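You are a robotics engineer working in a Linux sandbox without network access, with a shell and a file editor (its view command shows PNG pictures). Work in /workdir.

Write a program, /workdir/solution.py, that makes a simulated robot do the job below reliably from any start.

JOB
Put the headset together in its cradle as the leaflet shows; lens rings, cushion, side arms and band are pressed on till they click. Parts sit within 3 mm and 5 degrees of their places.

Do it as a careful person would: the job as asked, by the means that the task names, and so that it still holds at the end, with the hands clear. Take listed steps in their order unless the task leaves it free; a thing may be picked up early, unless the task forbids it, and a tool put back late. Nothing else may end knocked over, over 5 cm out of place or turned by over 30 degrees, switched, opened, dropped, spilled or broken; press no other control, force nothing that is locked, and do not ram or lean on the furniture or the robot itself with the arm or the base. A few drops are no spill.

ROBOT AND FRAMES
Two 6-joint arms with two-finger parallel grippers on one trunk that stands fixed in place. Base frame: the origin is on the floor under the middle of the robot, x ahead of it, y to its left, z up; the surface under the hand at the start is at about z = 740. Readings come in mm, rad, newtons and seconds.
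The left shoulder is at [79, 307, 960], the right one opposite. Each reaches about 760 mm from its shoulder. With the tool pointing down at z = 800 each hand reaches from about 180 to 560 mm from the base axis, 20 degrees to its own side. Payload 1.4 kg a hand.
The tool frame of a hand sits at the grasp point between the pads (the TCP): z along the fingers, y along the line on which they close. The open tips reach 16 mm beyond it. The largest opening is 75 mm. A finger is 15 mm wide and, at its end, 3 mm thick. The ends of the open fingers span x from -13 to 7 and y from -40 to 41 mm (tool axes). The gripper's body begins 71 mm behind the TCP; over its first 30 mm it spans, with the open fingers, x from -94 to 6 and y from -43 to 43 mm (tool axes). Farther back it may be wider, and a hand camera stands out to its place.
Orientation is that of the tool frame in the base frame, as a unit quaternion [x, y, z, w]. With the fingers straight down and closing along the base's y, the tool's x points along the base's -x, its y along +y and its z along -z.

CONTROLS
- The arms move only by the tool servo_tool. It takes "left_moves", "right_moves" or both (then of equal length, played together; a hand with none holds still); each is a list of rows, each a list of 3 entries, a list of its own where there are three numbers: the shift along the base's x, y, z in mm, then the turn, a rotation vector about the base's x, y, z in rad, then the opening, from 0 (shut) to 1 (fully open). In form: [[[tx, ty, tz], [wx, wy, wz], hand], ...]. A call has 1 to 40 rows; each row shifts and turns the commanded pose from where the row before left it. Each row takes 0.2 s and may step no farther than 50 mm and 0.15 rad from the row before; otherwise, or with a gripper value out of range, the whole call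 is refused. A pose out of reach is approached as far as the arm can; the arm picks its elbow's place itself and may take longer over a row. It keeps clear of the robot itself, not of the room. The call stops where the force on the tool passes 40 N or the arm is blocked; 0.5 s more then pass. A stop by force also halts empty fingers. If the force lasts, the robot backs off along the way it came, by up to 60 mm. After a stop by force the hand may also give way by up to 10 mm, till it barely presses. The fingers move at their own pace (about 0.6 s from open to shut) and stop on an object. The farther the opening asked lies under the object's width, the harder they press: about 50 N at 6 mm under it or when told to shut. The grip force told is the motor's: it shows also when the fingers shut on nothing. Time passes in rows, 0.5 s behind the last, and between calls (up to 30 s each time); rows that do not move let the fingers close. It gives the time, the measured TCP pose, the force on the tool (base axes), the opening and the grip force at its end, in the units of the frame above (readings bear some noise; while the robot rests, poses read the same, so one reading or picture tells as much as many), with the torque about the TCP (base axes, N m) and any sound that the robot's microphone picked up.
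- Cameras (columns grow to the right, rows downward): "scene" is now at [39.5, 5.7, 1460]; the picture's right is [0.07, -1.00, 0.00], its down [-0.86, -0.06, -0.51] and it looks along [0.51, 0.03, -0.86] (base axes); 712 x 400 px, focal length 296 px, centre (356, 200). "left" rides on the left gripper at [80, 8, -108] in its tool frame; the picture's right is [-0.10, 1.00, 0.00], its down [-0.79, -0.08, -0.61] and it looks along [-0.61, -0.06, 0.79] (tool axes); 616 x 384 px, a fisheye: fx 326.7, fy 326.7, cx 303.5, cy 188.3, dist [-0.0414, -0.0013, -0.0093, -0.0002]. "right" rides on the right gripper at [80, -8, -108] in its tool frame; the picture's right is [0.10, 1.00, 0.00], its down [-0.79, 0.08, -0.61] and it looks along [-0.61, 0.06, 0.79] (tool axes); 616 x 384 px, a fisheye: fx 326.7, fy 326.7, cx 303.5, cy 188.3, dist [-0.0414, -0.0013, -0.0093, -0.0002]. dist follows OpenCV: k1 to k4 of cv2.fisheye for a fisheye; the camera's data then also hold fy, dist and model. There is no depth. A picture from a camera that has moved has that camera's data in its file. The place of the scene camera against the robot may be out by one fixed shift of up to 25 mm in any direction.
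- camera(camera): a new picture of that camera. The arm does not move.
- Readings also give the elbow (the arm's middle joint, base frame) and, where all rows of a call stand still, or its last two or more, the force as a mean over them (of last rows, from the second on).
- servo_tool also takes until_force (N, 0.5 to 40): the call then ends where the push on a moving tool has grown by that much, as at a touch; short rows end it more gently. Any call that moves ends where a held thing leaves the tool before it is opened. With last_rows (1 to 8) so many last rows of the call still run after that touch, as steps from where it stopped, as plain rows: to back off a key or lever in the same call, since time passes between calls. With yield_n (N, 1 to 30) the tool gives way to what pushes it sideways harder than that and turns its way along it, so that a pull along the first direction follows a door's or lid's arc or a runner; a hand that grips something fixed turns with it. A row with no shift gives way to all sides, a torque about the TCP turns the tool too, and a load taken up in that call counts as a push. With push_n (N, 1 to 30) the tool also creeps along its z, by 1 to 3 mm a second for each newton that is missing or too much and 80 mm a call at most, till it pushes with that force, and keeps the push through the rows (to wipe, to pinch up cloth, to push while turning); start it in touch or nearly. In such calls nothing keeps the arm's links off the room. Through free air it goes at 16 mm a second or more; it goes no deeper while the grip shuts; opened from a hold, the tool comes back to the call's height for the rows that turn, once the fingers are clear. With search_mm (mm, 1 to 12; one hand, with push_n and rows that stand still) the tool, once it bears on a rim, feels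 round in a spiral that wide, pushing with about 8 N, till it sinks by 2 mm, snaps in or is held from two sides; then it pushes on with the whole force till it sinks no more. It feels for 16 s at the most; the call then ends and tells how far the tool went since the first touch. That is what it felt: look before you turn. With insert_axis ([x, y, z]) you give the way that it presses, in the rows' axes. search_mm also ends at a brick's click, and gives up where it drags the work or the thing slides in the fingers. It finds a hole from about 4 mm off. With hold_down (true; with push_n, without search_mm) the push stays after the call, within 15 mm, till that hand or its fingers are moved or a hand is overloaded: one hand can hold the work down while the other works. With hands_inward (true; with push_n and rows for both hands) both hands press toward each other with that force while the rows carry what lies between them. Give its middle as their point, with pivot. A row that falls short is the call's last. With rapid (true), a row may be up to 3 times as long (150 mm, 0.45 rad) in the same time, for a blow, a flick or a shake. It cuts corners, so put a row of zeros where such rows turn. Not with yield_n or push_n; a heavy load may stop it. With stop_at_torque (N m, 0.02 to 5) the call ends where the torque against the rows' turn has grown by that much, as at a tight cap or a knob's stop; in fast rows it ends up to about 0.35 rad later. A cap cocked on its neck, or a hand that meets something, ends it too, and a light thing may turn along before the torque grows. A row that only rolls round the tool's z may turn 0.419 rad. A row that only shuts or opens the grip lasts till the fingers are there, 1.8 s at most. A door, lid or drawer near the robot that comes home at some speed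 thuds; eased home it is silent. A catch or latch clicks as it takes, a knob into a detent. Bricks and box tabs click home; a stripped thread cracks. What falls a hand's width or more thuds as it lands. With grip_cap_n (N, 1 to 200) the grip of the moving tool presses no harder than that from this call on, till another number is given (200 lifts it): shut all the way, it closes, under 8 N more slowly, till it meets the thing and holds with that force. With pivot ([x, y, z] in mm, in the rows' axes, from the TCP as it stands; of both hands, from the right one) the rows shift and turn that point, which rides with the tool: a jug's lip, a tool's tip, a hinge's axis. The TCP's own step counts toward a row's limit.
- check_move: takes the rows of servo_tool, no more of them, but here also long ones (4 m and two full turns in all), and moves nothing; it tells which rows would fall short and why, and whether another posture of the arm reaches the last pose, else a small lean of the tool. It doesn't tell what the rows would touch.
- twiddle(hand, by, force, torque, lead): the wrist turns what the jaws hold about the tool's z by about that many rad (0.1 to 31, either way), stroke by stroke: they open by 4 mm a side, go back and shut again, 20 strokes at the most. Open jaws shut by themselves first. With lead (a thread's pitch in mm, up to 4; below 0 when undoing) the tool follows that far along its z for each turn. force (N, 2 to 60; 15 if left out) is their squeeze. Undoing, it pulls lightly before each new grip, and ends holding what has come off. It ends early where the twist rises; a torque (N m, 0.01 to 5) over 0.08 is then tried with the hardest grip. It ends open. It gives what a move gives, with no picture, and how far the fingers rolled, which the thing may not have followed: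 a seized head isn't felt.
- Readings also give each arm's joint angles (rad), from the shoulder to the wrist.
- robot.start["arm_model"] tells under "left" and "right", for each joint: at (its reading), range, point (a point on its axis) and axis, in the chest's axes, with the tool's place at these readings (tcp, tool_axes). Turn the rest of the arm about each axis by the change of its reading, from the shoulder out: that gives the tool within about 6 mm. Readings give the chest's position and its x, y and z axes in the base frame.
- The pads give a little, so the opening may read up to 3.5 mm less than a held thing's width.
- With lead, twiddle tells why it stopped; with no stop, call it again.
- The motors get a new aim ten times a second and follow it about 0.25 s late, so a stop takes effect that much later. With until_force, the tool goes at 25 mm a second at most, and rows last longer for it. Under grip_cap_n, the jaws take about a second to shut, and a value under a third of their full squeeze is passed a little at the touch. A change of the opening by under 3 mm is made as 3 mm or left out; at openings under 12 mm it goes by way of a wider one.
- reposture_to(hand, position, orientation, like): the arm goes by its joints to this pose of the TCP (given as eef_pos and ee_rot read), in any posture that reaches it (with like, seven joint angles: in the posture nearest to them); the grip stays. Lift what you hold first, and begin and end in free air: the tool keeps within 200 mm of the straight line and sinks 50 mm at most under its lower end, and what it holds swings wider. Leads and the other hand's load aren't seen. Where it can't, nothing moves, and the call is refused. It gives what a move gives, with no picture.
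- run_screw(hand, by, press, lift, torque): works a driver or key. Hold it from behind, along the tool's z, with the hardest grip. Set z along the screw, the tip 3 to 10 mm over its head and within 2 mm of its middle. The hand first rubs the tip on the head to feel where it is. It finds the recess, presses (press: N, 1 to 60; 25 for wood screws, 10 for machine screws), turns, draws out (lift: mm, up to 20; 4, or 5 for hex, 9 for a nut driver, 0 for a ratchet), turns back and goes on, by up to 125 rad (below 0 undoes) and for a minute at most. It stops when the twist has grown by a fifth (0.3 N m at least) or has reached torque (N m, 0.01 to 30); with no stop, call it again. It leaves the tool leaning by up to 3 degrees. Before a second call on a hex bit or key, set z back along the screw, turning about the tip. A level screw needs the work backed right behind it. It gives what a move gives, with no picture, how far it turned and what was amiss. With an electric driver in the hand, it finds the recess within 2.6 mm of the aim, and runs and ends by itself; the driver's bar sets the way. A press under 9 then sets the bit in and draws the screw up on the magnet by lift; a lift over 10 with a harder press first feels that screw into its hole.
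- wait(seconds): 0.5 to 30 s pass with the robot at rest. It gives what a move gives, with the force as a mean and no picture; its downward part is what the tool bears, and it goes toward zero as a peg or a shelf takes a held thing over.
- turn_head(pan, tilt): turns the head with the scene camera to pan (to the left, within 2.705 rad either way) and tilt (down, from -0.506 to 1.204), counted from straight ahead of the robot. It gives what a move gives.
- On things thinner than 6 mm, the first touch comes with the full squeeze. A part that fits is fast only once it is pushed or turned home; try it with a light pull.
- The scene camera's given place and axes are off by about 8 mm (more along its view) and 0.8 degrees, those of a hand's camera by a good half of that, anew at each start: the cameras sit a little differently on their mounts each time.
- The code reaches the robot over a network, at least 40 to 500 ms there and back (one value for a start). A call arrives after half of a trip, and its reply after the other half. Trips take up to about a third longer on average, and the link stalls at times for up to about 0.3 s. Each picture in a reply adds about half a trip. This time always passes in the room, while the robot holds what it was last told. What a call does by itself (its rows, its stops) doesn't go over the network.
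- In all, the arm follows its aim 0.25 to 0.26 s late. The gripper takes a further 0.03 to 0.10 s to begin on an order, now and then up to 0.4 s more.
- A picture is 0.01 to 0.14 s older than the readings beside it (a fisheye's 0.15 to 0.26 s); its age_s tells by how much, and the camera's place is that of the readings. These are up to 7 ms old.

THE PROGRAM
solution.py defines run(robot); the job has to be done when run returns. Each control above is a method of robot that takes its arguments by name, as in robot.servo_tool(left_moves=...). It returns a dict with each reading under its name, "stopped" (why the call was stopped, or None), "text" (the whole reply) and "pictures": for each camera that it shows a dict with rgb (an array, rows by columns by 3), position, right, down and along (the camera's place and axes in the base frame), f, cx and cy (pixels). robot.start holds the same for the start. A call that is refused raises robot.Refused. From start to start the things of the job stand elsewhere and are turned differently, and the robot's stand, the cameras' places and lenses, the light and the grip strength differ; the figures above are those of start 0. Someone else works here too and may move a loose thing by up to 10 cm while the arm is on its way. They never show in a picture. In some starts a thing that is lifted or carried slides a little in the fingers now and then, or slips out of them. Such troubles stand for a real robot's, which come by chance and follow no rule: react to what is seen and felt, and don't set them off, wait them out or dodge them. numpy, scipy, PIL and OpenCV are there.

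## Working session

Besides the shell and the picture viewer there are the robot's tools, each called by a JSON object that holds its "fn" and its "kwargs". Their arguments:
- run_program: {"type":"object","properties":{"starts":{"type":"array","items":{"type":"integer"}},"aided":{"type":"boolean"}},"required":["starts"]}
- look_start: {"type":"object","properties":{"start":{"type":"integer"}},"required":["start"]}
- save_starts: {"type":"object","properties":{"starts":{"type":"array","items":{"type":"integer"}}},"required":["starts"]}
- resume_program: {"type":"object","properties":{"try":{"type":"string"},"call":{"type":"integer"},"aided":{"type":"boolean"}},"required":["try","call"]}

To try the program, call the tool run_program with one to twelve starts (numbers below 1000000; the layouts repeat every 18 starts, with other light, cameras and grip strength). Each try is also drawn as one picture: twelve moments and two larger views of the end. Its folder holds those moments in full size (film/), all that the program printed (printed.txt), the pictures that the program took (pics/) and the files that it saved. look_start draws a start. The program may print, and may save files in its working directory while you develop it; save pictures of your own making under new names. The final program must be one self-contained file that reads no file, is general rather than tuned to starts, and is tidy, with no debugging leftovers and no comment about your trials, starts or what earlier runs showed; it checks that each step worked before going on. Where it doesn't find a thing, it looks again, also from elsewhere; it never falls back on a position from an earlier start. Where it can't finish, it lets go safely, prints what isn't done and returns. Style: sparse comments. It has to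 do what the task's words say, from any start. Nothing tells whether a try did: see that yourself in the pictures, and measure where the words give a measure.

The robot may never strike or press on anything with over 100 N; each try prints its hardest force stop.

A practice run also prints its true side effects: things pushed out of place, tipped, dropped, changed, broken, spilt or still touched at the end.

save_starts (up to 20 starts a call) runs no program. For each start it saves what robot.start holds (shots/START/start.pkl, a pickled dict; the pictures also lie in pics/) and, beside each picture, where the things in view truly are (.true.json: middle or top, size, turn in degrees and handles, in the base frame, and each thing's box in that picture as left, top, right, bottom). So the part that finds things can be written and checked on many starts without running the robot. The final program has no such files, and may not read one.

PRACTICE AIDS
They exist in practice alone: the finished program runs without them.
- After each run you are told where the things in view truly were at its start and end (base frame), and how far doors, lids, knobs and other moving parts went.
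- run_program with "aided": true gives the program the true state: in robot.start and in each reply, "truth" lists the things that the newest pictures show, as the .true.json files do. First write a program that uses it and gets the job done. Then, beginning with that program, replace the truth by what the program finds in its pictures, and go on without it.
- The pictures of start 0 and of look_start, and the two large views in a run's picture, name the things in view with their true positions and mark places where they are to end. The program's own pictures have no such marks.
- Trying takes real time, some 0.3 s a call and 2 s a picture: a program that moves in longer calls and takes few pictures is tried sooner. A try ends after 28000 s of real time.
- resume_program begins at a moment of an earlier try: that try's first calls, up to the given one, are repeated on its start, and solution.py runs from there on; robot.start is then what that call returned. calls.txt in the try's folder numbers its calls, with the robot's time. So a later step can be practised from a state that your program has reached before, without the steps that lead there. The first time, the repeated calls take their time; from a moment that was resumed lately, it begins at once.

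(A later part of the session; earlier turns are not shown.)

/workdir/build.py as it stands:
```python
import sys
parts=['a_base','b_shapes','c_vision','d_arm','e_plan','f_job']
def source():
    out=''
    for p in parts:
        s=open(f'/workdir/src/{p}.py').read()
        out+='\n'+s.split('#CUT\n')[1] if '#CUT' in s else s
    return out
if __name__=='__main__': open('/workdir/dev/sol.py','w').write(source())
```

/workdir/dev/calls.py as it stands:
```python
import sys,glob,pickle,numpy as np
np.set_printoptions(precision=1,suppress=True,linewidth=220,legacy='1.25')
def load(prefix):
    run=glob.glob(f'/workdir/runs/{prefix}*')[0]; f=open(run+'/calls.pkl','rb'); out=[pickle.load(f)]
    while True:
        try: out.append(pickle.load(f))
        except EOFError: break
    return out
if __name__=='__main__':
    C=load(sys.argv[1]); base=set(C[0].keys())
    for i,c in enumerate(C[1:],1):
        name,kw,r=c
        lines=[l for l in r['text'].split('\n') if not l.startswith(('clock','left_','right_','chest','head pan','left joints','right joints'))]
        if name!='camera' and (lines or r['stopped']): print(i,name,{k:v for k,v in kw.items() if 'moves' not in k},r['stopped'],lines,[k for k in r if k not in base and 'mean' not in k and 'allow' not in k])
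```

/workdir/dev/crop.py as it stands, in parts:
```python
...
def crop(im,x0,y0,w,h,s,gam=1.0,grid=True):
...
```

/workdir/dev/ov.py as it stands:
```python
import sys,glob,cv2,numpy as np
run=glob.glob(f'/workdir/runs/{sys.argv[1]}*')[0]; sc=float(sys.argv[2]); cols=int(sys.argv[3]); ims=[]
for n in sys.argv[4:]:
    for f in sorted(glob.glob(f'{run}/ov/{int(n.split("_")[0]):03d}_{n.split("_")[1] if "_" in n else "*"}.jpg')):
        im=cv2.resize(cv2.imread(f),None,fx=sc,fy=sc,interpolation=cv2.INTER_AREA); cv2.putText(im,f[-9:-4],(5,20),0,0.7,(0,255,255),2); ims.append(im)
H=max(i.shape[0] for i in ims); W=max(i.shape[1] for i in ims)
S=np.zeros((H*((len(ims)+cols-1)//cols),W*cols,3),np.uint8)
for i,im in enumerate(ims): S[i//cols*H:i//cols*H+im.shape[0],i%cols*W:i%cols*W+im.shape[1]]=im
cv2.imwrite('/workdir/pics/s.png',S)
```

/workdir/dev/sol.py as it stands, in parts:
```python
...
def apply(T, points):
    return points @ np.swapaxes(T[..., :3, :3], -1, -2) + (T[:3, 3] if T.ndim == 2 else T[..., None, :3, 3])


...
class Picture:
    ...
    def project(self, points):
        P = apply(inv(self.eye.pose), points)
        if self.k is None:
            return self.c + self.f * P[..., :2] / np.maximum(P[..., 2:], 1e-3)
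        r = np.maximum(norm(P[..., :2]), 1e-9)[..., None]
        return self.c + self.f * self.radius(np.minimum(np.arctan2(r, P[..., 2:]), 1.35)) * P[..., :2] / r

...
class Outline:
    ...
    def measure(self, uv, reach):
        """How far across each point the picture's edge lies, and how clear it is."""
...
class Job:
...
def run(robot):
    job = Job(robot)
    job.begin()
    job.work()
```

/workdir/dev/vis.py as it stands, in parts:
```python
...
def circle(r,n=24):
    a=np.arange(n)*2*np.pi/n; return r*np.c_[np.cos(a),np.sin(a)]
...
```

View /workdir/start0/pics/000_scene.png

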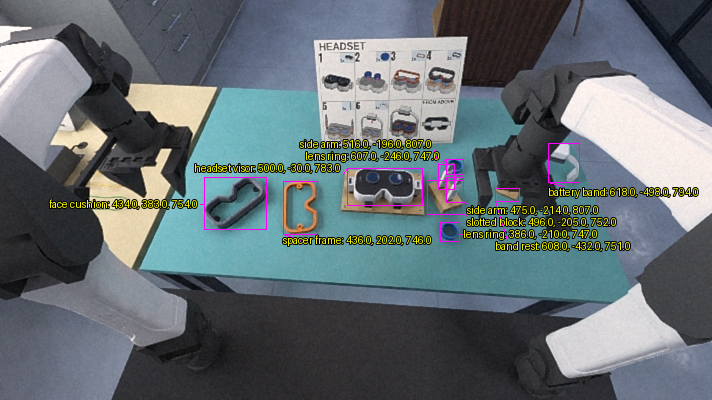

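View /workdir/pics/leaf.png

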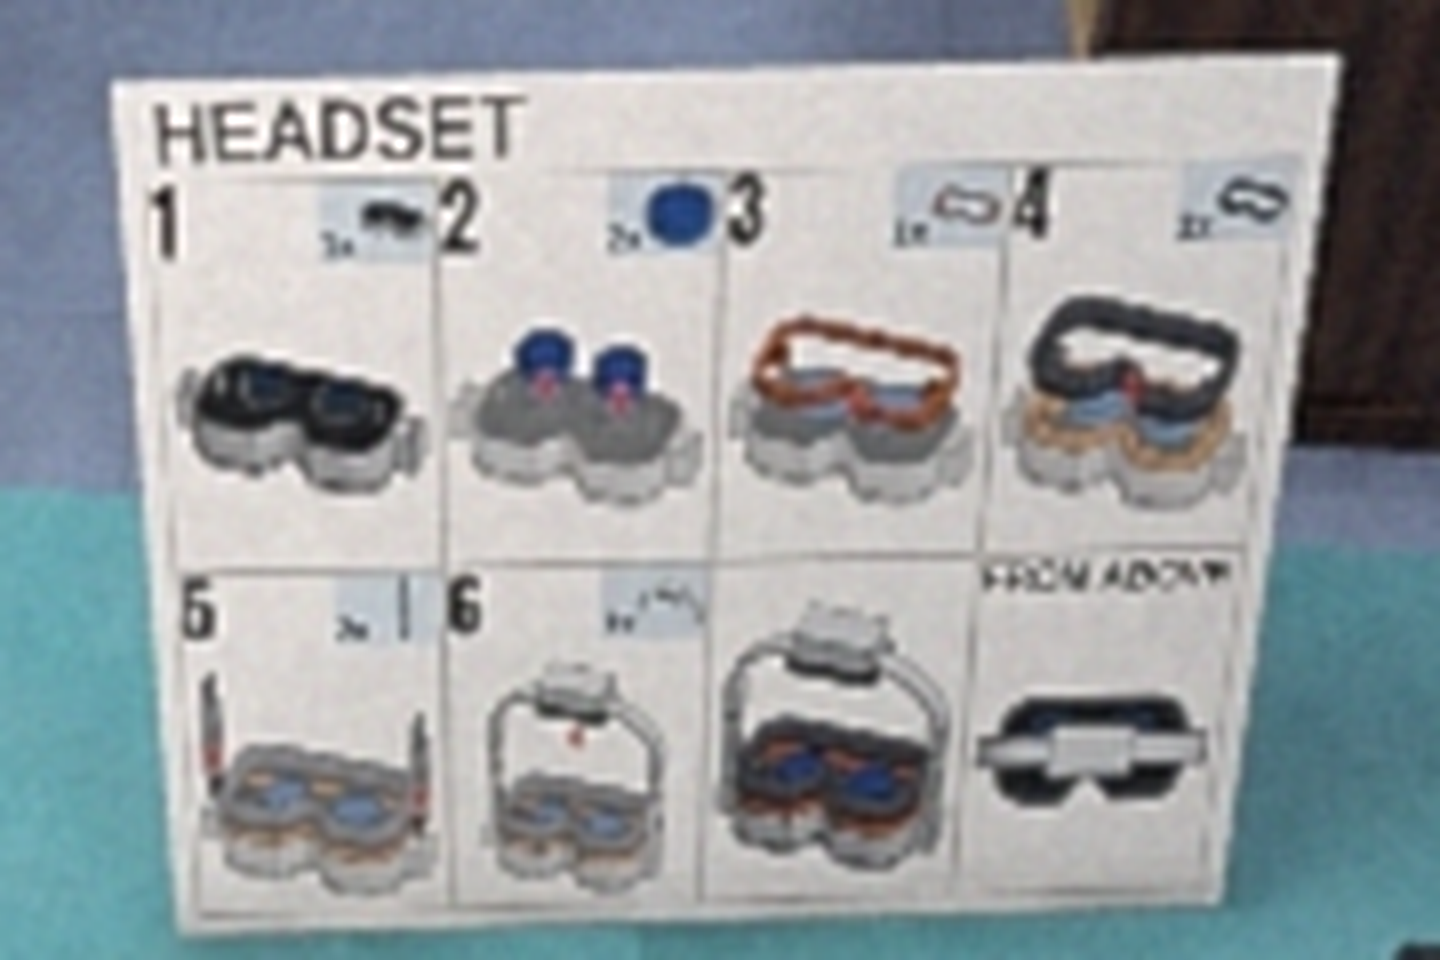

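```bash
cd /workdir; ./nv 018 0 | head -95; for d in runs/009_*; do echo $d $(stat -c '%w %y' $d/calls.txt | cut -c12-19,48-55) $(ls -l --time-style=full-iso $d | awk 'NR>1{print substr($7,1,8)}' | sort | sed -n '1p;$p' | tr '\n' ' '); done; nproc; free -g
```

```text
[6] mount left [1.1 8.6 -7.5 0.4 -0.1 -0.3] (0.93 196)
[12] offsets [0.3 0.2 0.8 3.2 -0.2 -1.3] [4 11 0.8]
[15] mount right [-4.8 3.2 2.2 -0.3 0.2 0 ] (0.97 199)
[21] offsets [0.2 0.1 0.2 1.6 -0.3 -2.4] [-2.7 8.8 0.3]
[22] lens ring left 3.99 9
[31] width 45.20 46.80 60.10 [1.8 -1.9 0.6 -0.2 -0.3 0 ]
[34] watching True [-243 -142 127.9]
[36] seen [1.7 -2.3 32.5 -0.5 -0.9 -0.5] (0.74 167) [-2.5 0.2 -0 -0.2 -0.5 0.6]
[42] seen [-0.7 0.1 15.3 -0.1 0.1 -0 ] (0.86 175) [-2.5 0.2 -0.1 -0.3 -0.6 0.6]
[44] lean 6.20 3 [-1.4 -0.9 5.7 0.1 0.1 -0.2] [-6.2, 2.8, 1.5]
[46] seen [-0.1 0.5 6.4 0 0.2 -0.1] (0.90 164) [-2.3 0.2 -0.2 -0.1 -0.5 0.5]
[47] lean 0 3 [-0.9 -1 0.1 0.1 0.2 -0.2] [0.6, 0.2, 3.4]
[50] seen [0.5 0.1 1.8 -0.1 -0 -0.2] (0.91 161) [-2.3 0.2 -0.3 -0.1 -0.4 0.5]
[51] lean 0 10 [-1.1 -1.5 -1.5 0 0.3 -0.3] [4.0, -1.5, 9.5]
[53] lean 0 15 [-1.7 -0.6 -3 0 0.3 -0.2] [2.5, -1.4, 14.5]
[55] heard snap
[55] lean 0 20 [-3.4 -0.1 -5.9 0.2 0.8 -0.3] [-3.2, 0.3, 17.1]
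[58] seen [0 0 0.7 -0.3 -0.1 -0.1] (0.93 157) [-2.3 0.3 -0.2 -0.2 -0.3 0.5]
[59] lean 0 0 [-1 -1.2 -0.6 0.1 -0 -0.1] [-6.1, 3.2, -0.4]
[61] seen [0.1 0.1 0.7 -0.1 -0.1 -0.1] (0.94 159) [-2.2 0.3 -0.4 -0.1 -0.3 0.5]
[62] opened [-0.8 -1.3 0.5 -0.1 -0.1 -0.1]
[65] seen [0 0.1 0.7 -0.5 0.3 2.8] (0.98 164) 
[65] lens ring right 4.47 10
[79] width 45.70 46.80 60.30 [-1.3 -0.6 -0.9 -0 -0.1 0 ]
[82] watching True [-196.7 199.6 127.9]
[84] seen [1.1 -0.1 31.8 0.7 -0.6 -0.7] (0.78 163) [0.3 0.2 -0.9 0.5 -0.6 0.6]
[88] seen [0.2 -0.3 16.5 -0.2 0.1 -0.1] (0.71 158) [0.5 0.2 -1.1 0.5 -0.4 0.5]
[92] lean 6.20 3 [-2 -1.4 1.4 -0.3 0.4 -0.1] [1.4, 1.2, 0.8]
[94] seen [-0.4 -0.1 2.5 -0.1 0.2 0.5] (0.83 153) [0.6 0.2 -1.1 0.4 -0.4 0.4]
[95] lean 0 3 [-0.3 -0.9 1 -0.2 0.2 0.1] [2.8, 2.5, 5.0]
[98] seen [-0 0.3 2.1 0.2 -0.2 0.2] (0.84 154) [0.6 0.1 -1.2 0.4 -0.5 0.2]
[99] lean 0 10 [-1.3 -0.2 0.1 -0.1 0 -0 ] [3.6, 2.1, 10.6]
[101] lean 0 15 [-1.3 -2.1 -1.9 -0.3 0.2 -0.1] [1.7, 0.6, 14.4]
[103] heard snap
[103] lean 0 20 [-3.2 -3.7 -4.4 -0.7 0.7 -0.1] [-0.7, -0.5, 19.2]
[106] seen [-0 0 0.8 0.4 -0.1 0.4] (0.83 153) [0.7 0.2 -1.1 0 -0.7 0.1]
[107] lean 0 0 [-0.4 0.5 1.5 0 -0 0.2] [2.3, 1.2, -0.1]
[109] seen [0 0 0.8 0.4 0 0.5] (0.81 149) [0.7 0.2 -1.1 -0.3 -0.8 0 ]
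[110] opened [-0.1 -0.5 0.3 0.3 0.1 0.2]
[113] seen [-0.1 0.1 0.8 0.3 0.2 1.8] (0.93 176) 
[113] spacer left 4.73 50
[124] width 5.80 7.10 60 [0.6 0.6 -0.6 -0 -0.1 0.1]
[127] watching True [76.1 -270 139.9]
[129] seen [1.3 -1.8 39.7 0.3 -0.6 0.5] (0.94 858) [0.3 0.1 0.3 -0 -0 0.1]
[132] seen [-2.1 -1.5 24.3 0.3 0.3 -0.2] (0.96 905) [0.3 0.2 0.2 -0 0 0.1]
[136] lean 18 3 [-1.5 -0.7 14.6 -0.3 0.3 -0.1] [2.1, -2.9, 1.1]
[138] seen [-0.4 0.2 14.5 -0.3 0.3 -0 ] (0.96 881) [0.4 0.2 0.2 -0 0 0.1]
[139] lean 7.50 3 [-1.9 -1.8 6.7 -0.3 0.3 -0.3] [0.0, -0.5, 0.8]
[140] lean 0.50 3 [-2.2 -1.6 -0.2 -0.2 0.4 -0.3] [0.5, -0.3, 1.9]
[141] lean 0 3 [-2.2 -1.6 -0.2 -0.2 0.4 -0.3] [-0.7, -0.2, 1.5]
[144] seen [0.7 -0.1 0.4 0 0.3 -0.1] (0.89 789) [0.4 0.2 0.1 -0 0 0.1]
[145] lean 0 0 [0.6 -1.9 2.1 -0.2 -0.3 -0.3] [4.3, -3.7, 0.0]
[147] seen [0.8 0 0.6 -0 0.2 -0.1] (0.90 736) [0.3 0.2 0.1 -0.1 -0 0.1]
[148] opened [0.4 -1.7 1.2 -0 -0.3 -0.2]
[151] seen [0.7 0 0.3 0 0.2 -0.1] (0.89 942) 
[151] cushion left 4.08 8
[162] width 10.40 9 60 [0.3 -0.1 -0.8 0 -0.3 -0.1]
[165] watching True [0.3 -319.6 141.2]
[167] seen [1.9 0.7 26.3 0 0.3 3.7] (0.82 821) [-0.4 2.3 -0.4 -1.1 0.2 -3.6]
[171] seen [-0.8 -1 14.9 0.1 -0.2 -0.3] (0.80 823) [-0.4 2.3 -0.4 -1.2 0.3 -3.6]
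[176] lean 6 3 [-1.8 0.8 3.5 0.2 0.3 0.2] [1.0, -1.6, 1.4]
[178] seen [-0.7 0.9 4.6 0.2 0.1 0.1] (0.82 790) [-0.3 2.3 -0.4 -1.2 0.4 -3.5]
[179] lean 0 3 [-1.1 0.4 1.4 0.2 0.2 0.1] [0.7, -1.0, 3.0]
[182] seen [-0.1 0.6 2.1 -0 0.1 0 ] (0.79 800) [-0.3 2.3 -0.4 -1.2 0.5 -3.5]
[183] lean 0 10 [-2.8 -0.3 -1.9 0.3 0.7 -0.1] [3.0, -0.8, 10.9]
[185] lean 0 15 [-4.3 1.1 -3.8 0.2 0.9 -0.1] [1.9, -3.0, 14.2]
[187] lean 0 20 [-5.9 0.5 -5.4 0.3 1.2 -0.1] [0.0, -1.4, 17.7]
[188] heard snap
[190] seen [0.2 0.4 1.1 -0.1 0.2 0 ] (0.82 794) [-0.2 2.2 -0.4 -1.2 0.7 -3.4]
[191] lean 0 0 [-0.7 0.6 0.2 -0.1 0.3 -0 ] [0.2, -0.5, 1.0]
[193] seen [0.2 0.4 1.1 -0.1 0.1 0 ] (0.81 795) [-0.2 2.2 -0.4 -1.3 0.8 -3.4]
[194] opened [0.2 0.4 1.4 -0 0 0 ]
[197] seen [0.3 0 1 -0.2 0.1 -0.2] (0.87 1005) 
[197] side arm right 2.82 22
[207] width 8.10 8.80 60.20 [-1.4 -0.5 -1.2 -0.1 0.1 -0.1]
[210] watching True [-0.2 282.3 171.1]
[212] seen [8 0.8 72.4 0.4 -5.8 -0.8] (0.56 144) [-12 0.1 0.9 0.4 -6 1.2]
[216] seen [1.1 0.3 27.1 0.1 -0.2 -0.4] (0.38 107) [-12 0.1 0.9 0.4 -6 1.2]
[218] lean 20.90 3 [0.7 0.4 26 0.2 -0.2 0 ] [-0.9, -0.9, 3.5]
[220] seen [1.2 0.3 27 0.3 -0.4 0 ] (0.40 104) [-12 0.1 0.9 0.4 -6 1.2]
[221] lean 20.90 3 [0.6 0.7 26 0.1 -0.3 0 ] [0.7, 0.3, 3.8]
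[223] seen [1.2 0.4 27 0.2 -0.4 0 ] (0.46 103) [-12 0.1 0.9 0.4 -6 1.2]
[224] lean 20.90 3 [0.2 1.5 26 0.1 -0.3 0.2] [2.8, 0.5, 3.5]
[226] seen [1.2 0.4 27 0.2 -0.4 0 ] (0.39 104) [-12 0.1 0.9 0.4 -6 1.2]
[227] lean 20.90 3 [-0 0.5 25.9 0.1 -0.1 0.1] [-1.0, -0.8, 1.7]
[229] seen [1.2 0.4 27 0.2 -0.4 0 ] (0.40 105) [-12 0.1 0.9 0.4 -6 1.2]
[230] lean 20.90 3 [-0.4 1.3 26.2 0.1 -0.1 0.1] [-1.0, -1.1, 1.6]
[232] seen [1.2 0.2 27.2 0.1 -0.3 -0.1] (0.51 103) [-12 0.1 0.9 0.4 -6 1.2]
[233] lean 20.90 3 [-0.2 1.4 26.4 -0 0.1 0.1] [-0.9, -0.8, 1.6]
[235] seen [1 0.4 27.2 -0.1 -0 -0.1] (0.38 97) [-12 0.1 0.9 0.4 -6 1.2]
[236] lean 20.90 3 [0.3 0.6 26.4 -0 0.1 -0.1] [0.6, -0.2, 1.9]
[238] seen [1 0.4 27.2 -0.1 -0 -0.1] (0.45 110) [-12 0.1 0.9 0.4 -6 1.2]
[239] lean 20.90 3 [0.3 -0.1 25.7 -0.1 0.1 0.2] [1.9, 2.3, 5.3]
[241] seen [1 0.5 27.2 -0.1 -0.1 0.1] (0.54 111) [-12 0.1 0.9 0.4 -6 1.2]
[242] lean 20.90 3 [1 -0.8 26.6 -0 0 0.1] [2.4, 1.3, 3.9]
runs/009_start10 10:43:1300:00:00 00:00:00 10:43:13
runs/009_start11 10:43:3200:00:00 00:00:00 10:43:32
runs/009_start12 10:44:1400:00:00 00:00:00 10:44:14
runs/009_start13 10:43:4500:00:00 00:00:00 10:43:45
runs/009_start14 10:43:4300:00:00 00:00:00 10:43:43
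runs/009_start15 10:43:3400:00:00 00:00:00 10:43:34
runs/009_start16 10:43:4600:00:00 00:00:00 10:43:46
runs/009_start17 10:44:0300:00:00 00:00:00 10:44:03
runs/009_start9 10:43:3700:00:00 00:00:00 10:43:37
2
               total        used        free      shared  buff/cache   available
Mem:               3           0           3           0           0           3
Swap:              0           0           0
```

```bash
cd /workdir; df -h . | tail -1; du -sh runs/018_start2/* runs; ls runs/018_start2/pics | sed -n '1,14p'; head -5 runs/018_start2/calls.txt | cut -c1-200; cat runs/018_start2/pics/005_left.json | head -c 900; cat dev/tplan.py; python3 - <<'E'
import sys; sys.path.insert(0,'dev')
import calls
C=calls.load('018')
for i in (5,320,326):
    print(C[i][0],C[i][2]['text'][-500:]); 
print({k:(v if k!='rgb' else v.shape) for k,v in C[6][2]['pictures']['left'].items()} if 'pictures' in C[6][2] and C[6][2]['pictures'] else C[6][0])
E
```

```text
/dev/vda        252G  3.7G   78G   5% /
103M	runs/018_start2/calls.pkl
12K	runs/018_start2/calls.txt
11M	runs/018_start2/ck
2.7M	runs/018_start2/film
1.4M	runs/018_start2/film.png
40K	runs/018_start2/notes.txt
27M	runs/018_start2/ov
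49M	runs/018_start2/pics
0	runs/018_start2/printed.txt
4.0K	runs/018_start2/solution.py
910M	runs
000_left.json
000_left.png
000_right.json
000_right.png
000_scene.json
000_scene.png
005_scene.json
005_scene.png
008_left.json
008_left.png
010_left.json
010_left.png
013_left.json
013_left.png
1 3.6 s servo_tool
2 7.5 s servo_tool
3 9.0 s turn_head
4 9.4 s camera
5 19.8 s servo_tool
import sys,pickle,time; sys.path.insert(0,'/workdir/src')
from e_plan import *
np.set_printoptions(precision=2,suppress=True,linewidth=200)
class R: start=pickle.load(open('/workdir/shots/0/start.pkl','rb'))
W=pickle.load(open('worlds.pkl','rb')); K={k.name:k for k in(VISOR,RING,SPACER,CUSHION,BAND,BLOCK,REST,LEAFLET)}
arms=[Arm(R,'left'),Arm(R,'right')]
SEATS=[(RING,shift(-32,10,54)),(RING,shift(32,10,54)),(SPACER,shift(0,0,54)),(CUSHION,shift(0,0,66)),(SIDE_ARM,shift(-SOCKET,0,29.6)),(SIDE_ARM,shift(SOCKET,0,29.6)),(BAND,shift(0,0,124.5))]
from tv import *
spots=[(x,y) for x in np.arange(600,900,64) for y in np.arange(-300,500,64)]
for s in map(int,sys.argv[1:]) if sys.argv[1:] else range(18):
    things=[]
    for n,T in W[s]:
        if n=='leaflet':
            l=survey(s); p=Picture(l['pic'],Body(None,eye_of(l['pic']))); T=scan(p,LEAFLET,np.eye(4),spots)[0][1]
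        if not any(b.kind.name==n and norm(b.pose[:3,3]-T[:3,3])<20 for b in things): things.append(Body(K[n],T))
    blk=[b for b in things if b.kind==BLOCK][0]; things+=[Body(SIDE_ARM,T,blk) for T in SLOTS]; vis=[b for b in things if b.kind==VISOR][0]
    todo=[b for b in things if b.kind in HANDLING]; line=f'{s:2d} v{vis.pose[0,3]:.0f},{vis.pose[1,3]:.0f}'; t0=time.time()
    for kind,seat in SEATS:
        h=HANDLING[kind]; idx=np.arange(len(h.grasps)); opts=[]
        for part in [b for b in todo if b.kind==kind]:
            for arm in arms:
                c1,T1=rate(arm,part,part.pose,idx,Obstacles(things,touch=part),h.gape,30)
                g=Body(kind,vis.pose@seat); c2,T2=rate(arm,part,g.pose,idx,Obstacles([b for b in things if b is not part]+[g],touch=g),8,h.engage+18)
                c=c1+c2+h.costs; k=c.argmin(); opts.append((c[k],arm.name[0],int(np.degrees(np.arcsin(np.clip(-h.grasps[k][2,0],-1,1)))),h.widths[k],part,(c1+h.costs).min(),(c2+h.costs).min()))
        o=min(opts,key=lambda x:x[0]); part=o[4]
        line+=f' |{kind.name[:4]} '+(f'{o[1]}{o[0]:.1f} t{o[2]}'+(f' w{o[3]:.0f}' if kind in(SIDE_ARM,BAND) else '') if o[0]<99 else 'VIA '+'/'.join(f'{x[1]}{x[5]:.0f},{x[6]:.0f}' for x in opts[:2]))
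        todo.remove(part); part.parent=vis; part.local=seat
    print(line,f'{time.time()-t0:.1f}s',flush=True)
servo_tool ight_eef_pos: [115.4, -491.1, 1039.9]
right_ee_rot: [0.602, 0.796, -0.042, 0.057]
right_contact_force: [1.0, -1.5, -0.1]
right_wrist_torque: [-0.05, -0.01, -0.01]
right_width: 75.1
right_finger_force: 0.0
right_joint angles: [-1.29, -0.209, 0.0, 1.756, 1.454, 1.571, 0.005]
right_elbow: [50.0, -267.1, 1217.9]
left joints allow a turn about the tool's z of: [1.92, -2.269]
chest position: [-0.1, 0.1, 959.9]
chest axes: [[1.0, 0.0, 0.0], [0.0, 1.0, 0.0], [0.0, 0.0, 1.0]]
head pan, tilt: [0.002, 1.0]
servo_tool 
right_ee_rot: [0.717, -0.545, -0.171, -0.4]
right_contact_force: [-1.8, -0.4, -0.4]
right_wrist_torque: [-0.03, -0.01, -0.02]
right_width: 16.0
right_finger_force: 0.0
right_joint angles: [0.433, 0.41, 0.0, 1.696, 0.363, 0.915, -1.171]
right_elbow: [174.0, -247.1, 1202.1]
left joints allow a turn about the tool's z of: [2.618, -1.571]
chest position: [-0.3, 0.1, 959.9]
chest axes: [[1.0, 0.0, 0.0002], [0.0, 1.0, 0.0], [-0.0002, 0.0, 1.0]]
head pan, tilt: [0.002, 1.0]
heard: snap
stops so far: 1
servo_tool 0.172, -0.4]
right_contact_force: [-1.4, -1.1, -0.6]
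right_mean force: [-2.23, -1.0, -0.06]
right_wrist_torque: [-0.06, 0.04, -0.01]
right_width: 16.0
right_finger_force: 0.0
right_joint angles: [0.433, 0.412, 0.0, 1.696, 0.363, 0.915, -1.171]
right_elbow: [174.0, -247.1, 1202.1]
left joints allow a turn about the tool's z of: [2.443, -1.571]
chest position: [-0.1, 0.1, 959.9]
chest axes: [[1.0, 0.0, 0.0], [0.0, 1.0, 0.0], [0.0, 0.0, 1.0]]
head pan, tilt: [0.002, 1.0]
heard: snap
stops so far: 1
{'position': array([ 245.7,  338.7, 1052.1]), 'right': array([0.1, 1. , 0. ]), 'down': array([ 0.7, -0.1,  0.7]), 'along': array([ 0.7, -0.1, -0.7]), 'f': 326.7, 'cx': 303.5, 'cy': 188.3, 'fy': 326.7, 'dist': array([-0., -0., -0., -0.]), 'model': 'fisheye', 'age_s': 0.161, 'rgb': (384, 616, 3)}cat: runs/018_start2/pics/005_left.json: No such file or directory
```

```bash
cd /workdir; cat > dev/runner.py <<'E'
import os,sys,pickle,time,traceback,io,shutil
os.environ.setdefault('OMP_NUM_THREADS','1')
import numpy as np,cv2
import sol
from sol import *
np.set_printoptions(precision=1,suppress=True,linewidth=220,legacy='1.25')
class Rec:
    def __init__(s,robot,n0=0): s.robot=robot; s.start=robot.start; s.Refused=robot.Refused; s.log=[]; s.n=n0; s.truth=None; s.f=open('calls.pkl','wb'); pickle.dump(robot.start,s.f)
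    def __getattr__(s,name):
        def call(**kw):
            s.n+=1
            r=getattr(s.robot,name)(**kw); pickle.dump((name,kw,{k:v for k,v in r.items() if k!='pictures'}),s.f); s.f.flush()
            if r.get('truth'): s.truth=r['truth']
            return r
        return call
KINDS={k:v for k,v in vars(sol).items() if isinstance(v,Kind)}
_init=Picture.__init__
def _pinit(s,data,eye): _init(s,data,eye); s.data=data
Picture.__init__=_pinit
Picture.__getstate__=lambda s:(s.data,s.eye)
Picture.__setstate__=lambda s,st:_pinit(s,*st)
class P(pickle.Pickler):
    def persistent_id(s,o):
        if isinstance(o,Rec): return 'robot'
        if isinstance(o,(Kind,Mesh)):
            for k,v in KINDS.items():
                if o is v: return k
                if o is v.mesh: return k+'.mesh'
def load(path,robot=None):
    class U(pickle.Unpickler):
        def persistent_load(s,i): return robot if i=='robot' else KINDS[i[:-5]].mesh if i.endswith('.mesh') else KINDS[i]
    return U(open(path,'rb')).load()
STATE=dict(rec=None,log=None,t0=time.time(),quiet=True,n=0)
def now(): return STATE['rec'].n if STATE['rec'] else STATE['n']
def note(*a):
    line=f"[{now()}] "+' '.join(f'{x:.2f}' if isinstance(x,float) else str(x) for x in a)
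    print(line,file=STATE['log'],flush=True)
def overlay(p,outlines,s=2):
    im=cv2.resize((255*(np.clip(p.image,0,255)/255.)**0.8).astype(np.uint8),None,fx=s,fy=s,interpolation=cv2.INTER_CUBIC)
    for o in outlines:
        if o.picture is p and len(o.points):
            uv=p.project(apply(o.body.pose,o.points)); off,w=o.measure(uv,2)
            for u,ok in zip(uv,(np.abs(off)<1)&(w>0.25)): cv2.circle(im,tuple(((u+.5)*s-.5).round().astype(int)),1,(0,255,0) if ok else (255,0,0),-1)
    return im if p.k is None else im[::-1,::-1]
def seen(self,pictures,outlines):
    os.makedirs('ov',exist_ok=True)
    for i,p in enumerate(pictures): cv2.imwrite(f"ov/{now():03d}_{i}.jpg",np.ascontiguousarray(overlay(p,outlines)[...,::-1]),[1,85])
def checkpoint(self,tag):
    os.makedirs('ck',exist_ok=True); P(open(f"ck/{now():03d}.pkl",'wb')).dump(self); note('== checkpoint',tag,f"{time.time()-STATE['t0']:.0f}s real, {time.process_time():.0f}s cpu")
def dumped(name):
    inner=getattr(Job,name)
    def outer(self,*a,**k):
        if STATE['rec']:
            os.makedirs('st',exist_ok=True); P(open(f"st/{now():03d}.pkl",'wb')).dump((self,name,a,k))
        return inner(self,*a,**k)
    setattr(Job,name,outer)
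dumped('study')
sol.note=note; Job.seen=seen; Job.checkpoint=checkpoint
def main(robot,resume=None,then=None):
    rec=STATE['rec']=Rec(robot,int(resume[-7:-4]) if resume else 0); STATE['log']=open('notes.txt','w'); shutil.copy(sol.__file__,'sol_used.py')
    try:
        if resume: then(load(resume,rec))
        else: sol.run(rec)
    except Exception:
        note(traceback.format_exc()); print(traceback.format_exc()[-400:])
    note('end',f"{time.time()-STATE['t0']:.0f}s real, {time.process_time():.0f}s cpu")
E
python3 build.py; mkdir -p runs/r018; cd runs/r018; time python3 - <<'E'
import sys; sys.path.insert(0,'/workdir/dev')
import calls,runner
C=calls.load('018')
class R:
    start=C[0]; Refused=Exception; i=0
    def __getattr__(s,name):
        def f(**k):
            s.i+=1; assert C[s.i][0]==name; return C[s.i][2]
        return f
runner.main(R())
E
tail -3 notes.txt; ls st | tr '\n' ' '; du -sh st; cd /workdir; python3 dev/ov.py r018 0.62 2 212 302 322
```

```text
[389]   study {'visor': (0.48, 13), 'spacer': (1.0, 23), 'cushio': (0.87, 281), 'side a': (0.91, 33), 'lens r': (0.94, 31)} [-1.   0.   0.2  0.   0.1  0.1] [ 0.9 -0.1  1.4 -0.5 -0.4  0.4]
[389]    seen [0. 0. 0. 0. 0. 0.] (0.0, 0) 
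[391] end 56s real, 97s cpu
008.pkl 010.pkl 012.pkl 017.pkl 019.pkl 021.pkl 024.pkl 027.pkl 036.pkl 042.pkl 046.pkl 050.pkl 058.pkl 061.pkl 065.pkl 068.pkl 071.pkl 084.pkl 088.pkl 094.pkl 098.pkl 106.pkl 109.pkl 113.pkl 116.pkl 119.pkl 129.pkl 132.pkl 138.pkl 144.pkl 147.pkl 151.pkl 154.pkl 157.pkl 167.pkl 171.pkl 178.pkl 182.pkl 190.pkl 193.pkl 197.pkl 200.pkl 203.pkl 212.pkl 216.pkl 220.pkl 223.pkl 226.pkl 229.pkl 232.pkl 235.pkl 238.pkl 241.pkl 244.pkl 247.pkl 250.pkl 253.pkl 256.pkl 259.pkl 266.pkl 278.pkl 281.pkl 285.pkl 288.pkl 291.pkl 302.pkl 306.pkl 311.pkl 318.pkl 322.pkl 325.pkl 329.pkl 332.pkl 335.pkl 349.pkl 355.pkl 362.pkl 365.pkl 370.pkl 382.pkl 385.pkl 389.pkl 165M	st
real	0m57.026s
user	1m36.934s
sys	0m0.557s
```

View /workdir/pics/s.png

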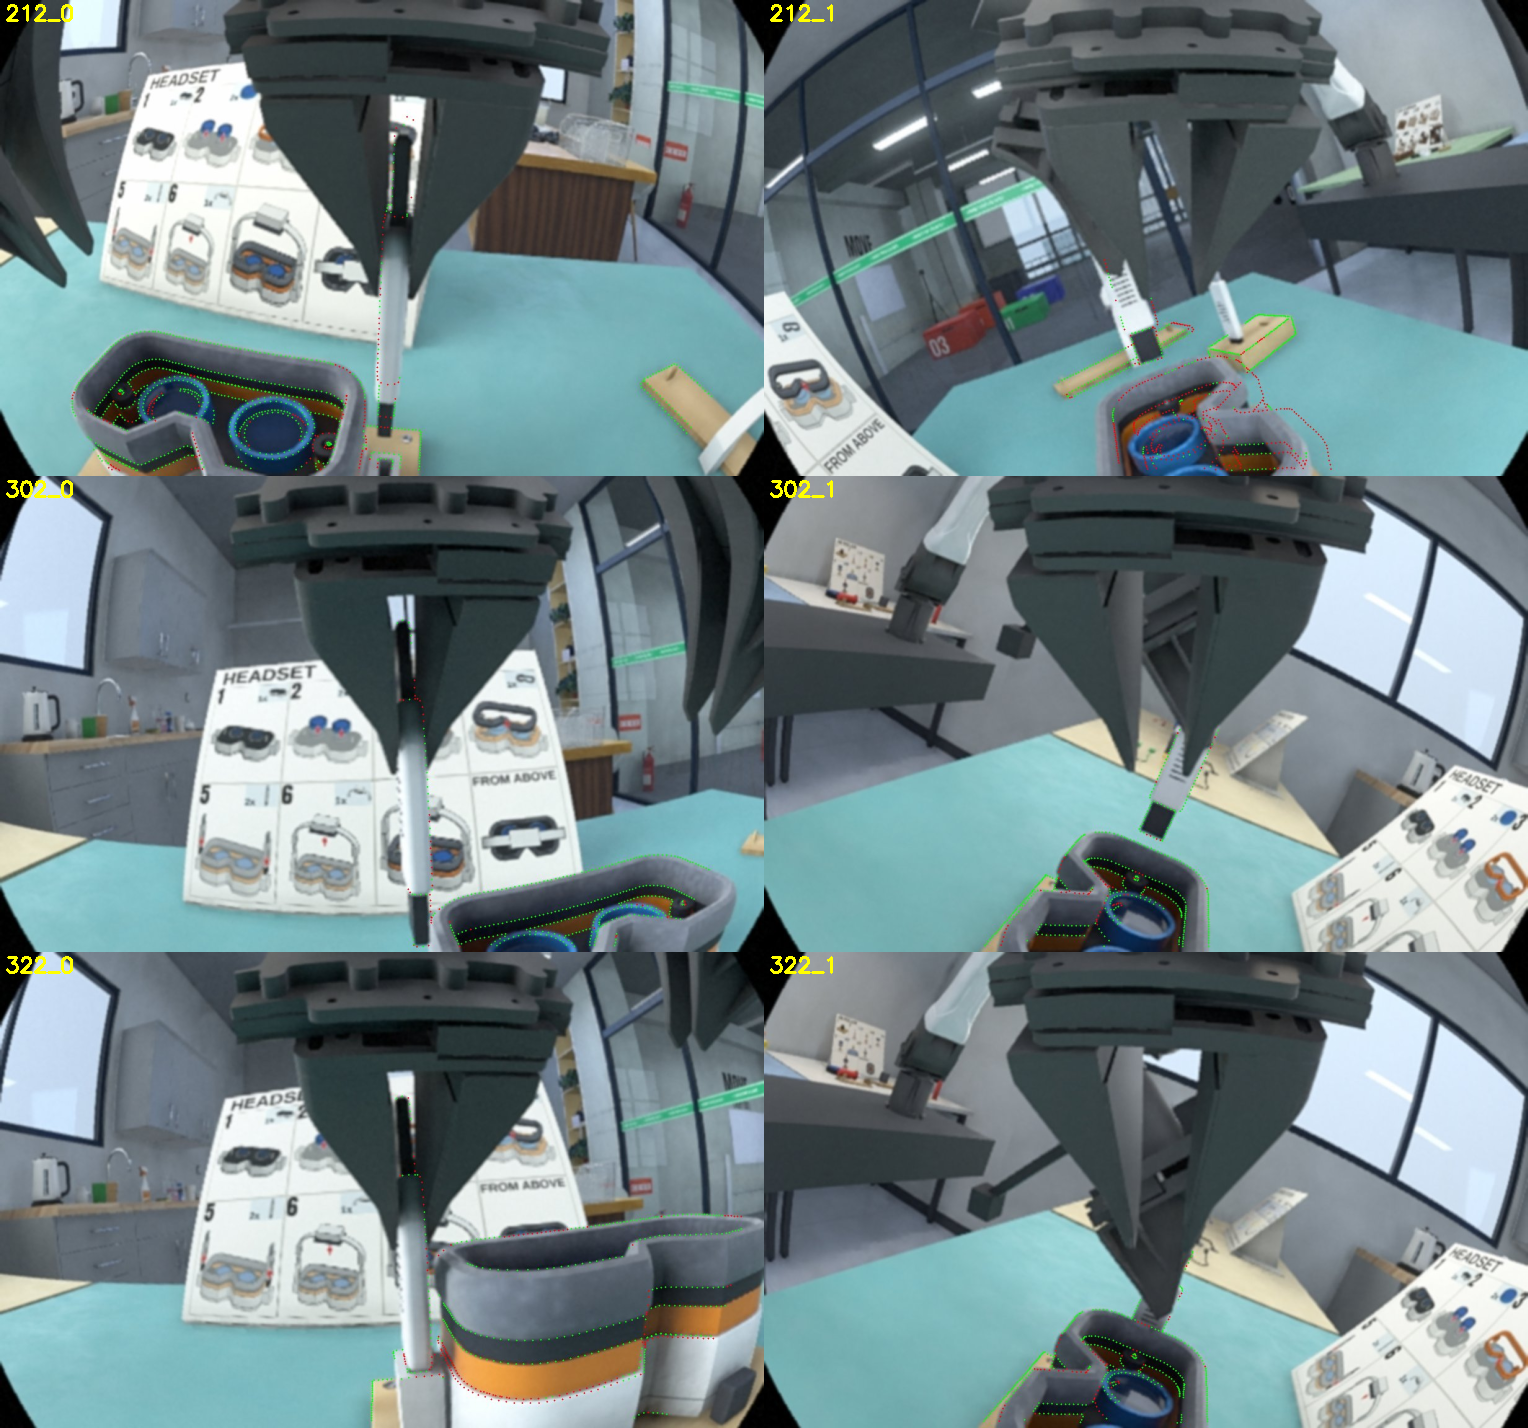

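```bash
cd /workdir; python3 - <<'E'
import cv2,glob,numpy as np
fs=sorted(glob.glob('runs/018_start2/pics/*.png')); print([f[-14:] for f in fs[-24:]])
E
cat > dev/raw.py <<'E'
# raw.py RUN scale cols call_idx[:x0,y0,x1,y1] ... : raw pictures out of the study dumps
import sys,glob; sys.path.insert(0,'/workdir/dev')
from runner import *
run=glob.glob(f'/workdir/runs/{sys.argv[1]}*')[0]; sc=float(sys.argv[2]); cols=int(sys.argv[3]); ims=[]
for n in sys.argv[4:]:
    n,*crop=n.split(':'); c,i=map(int,n.split('_'))
    im=load(f'{run}/st/{c:03d}.pkl')[2][0][i].data['rgb'][::-1,::-1,::-1]
    if crop: x0,y0,x1,y1=map(int,crop[0].split(',')); im=im[y0:y1,x0:x1]
    im=cv2.resize(np.ascontiguousarray(im),None,fx=sc,fy=sc,interpolation=cv2.INTER_CUBIC); cv2.putText(im,n,(5,20),0,0.7,(0,255,255),2); ims.append(im)
H=max(i.shape[0] for i in ims); W=max(i.shape[1] for i in ims)
S=np.zeros((H*((len(ims)+cols-1)//cols),W*cols,3),np.uint8)
for i,im in enumerate(ims): S[i//cols*H:i//cols*H+im.shape[0],i%cols*W:i%cols*W+im.shape[1]]=im
cv2.imwrite('/workdir/pics/s.png',S)
E
python3 dev/raw.py r018 1.2 2 329_0 200_0 349_1 332_0
```

```text
['s/363_left.png', '/365_right.png', 's/367_left.png', '/368_right.png', 's/371_left.png', '/372_right.png', '/375_right.png', '/378_right.png', '/392_right.png', 's/393_left.png', '/399_right.png', 's/400_left.png', '/406_right.png', 's/407_left.png', '/409_right.png', 's/410_left.png', '/414_right.png', 's/415_left.png', '/427_right.png', 's/428_left.png', '/430_right.png', 's/431_left.png', '/434_right.png', 's/435_left.png']
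```

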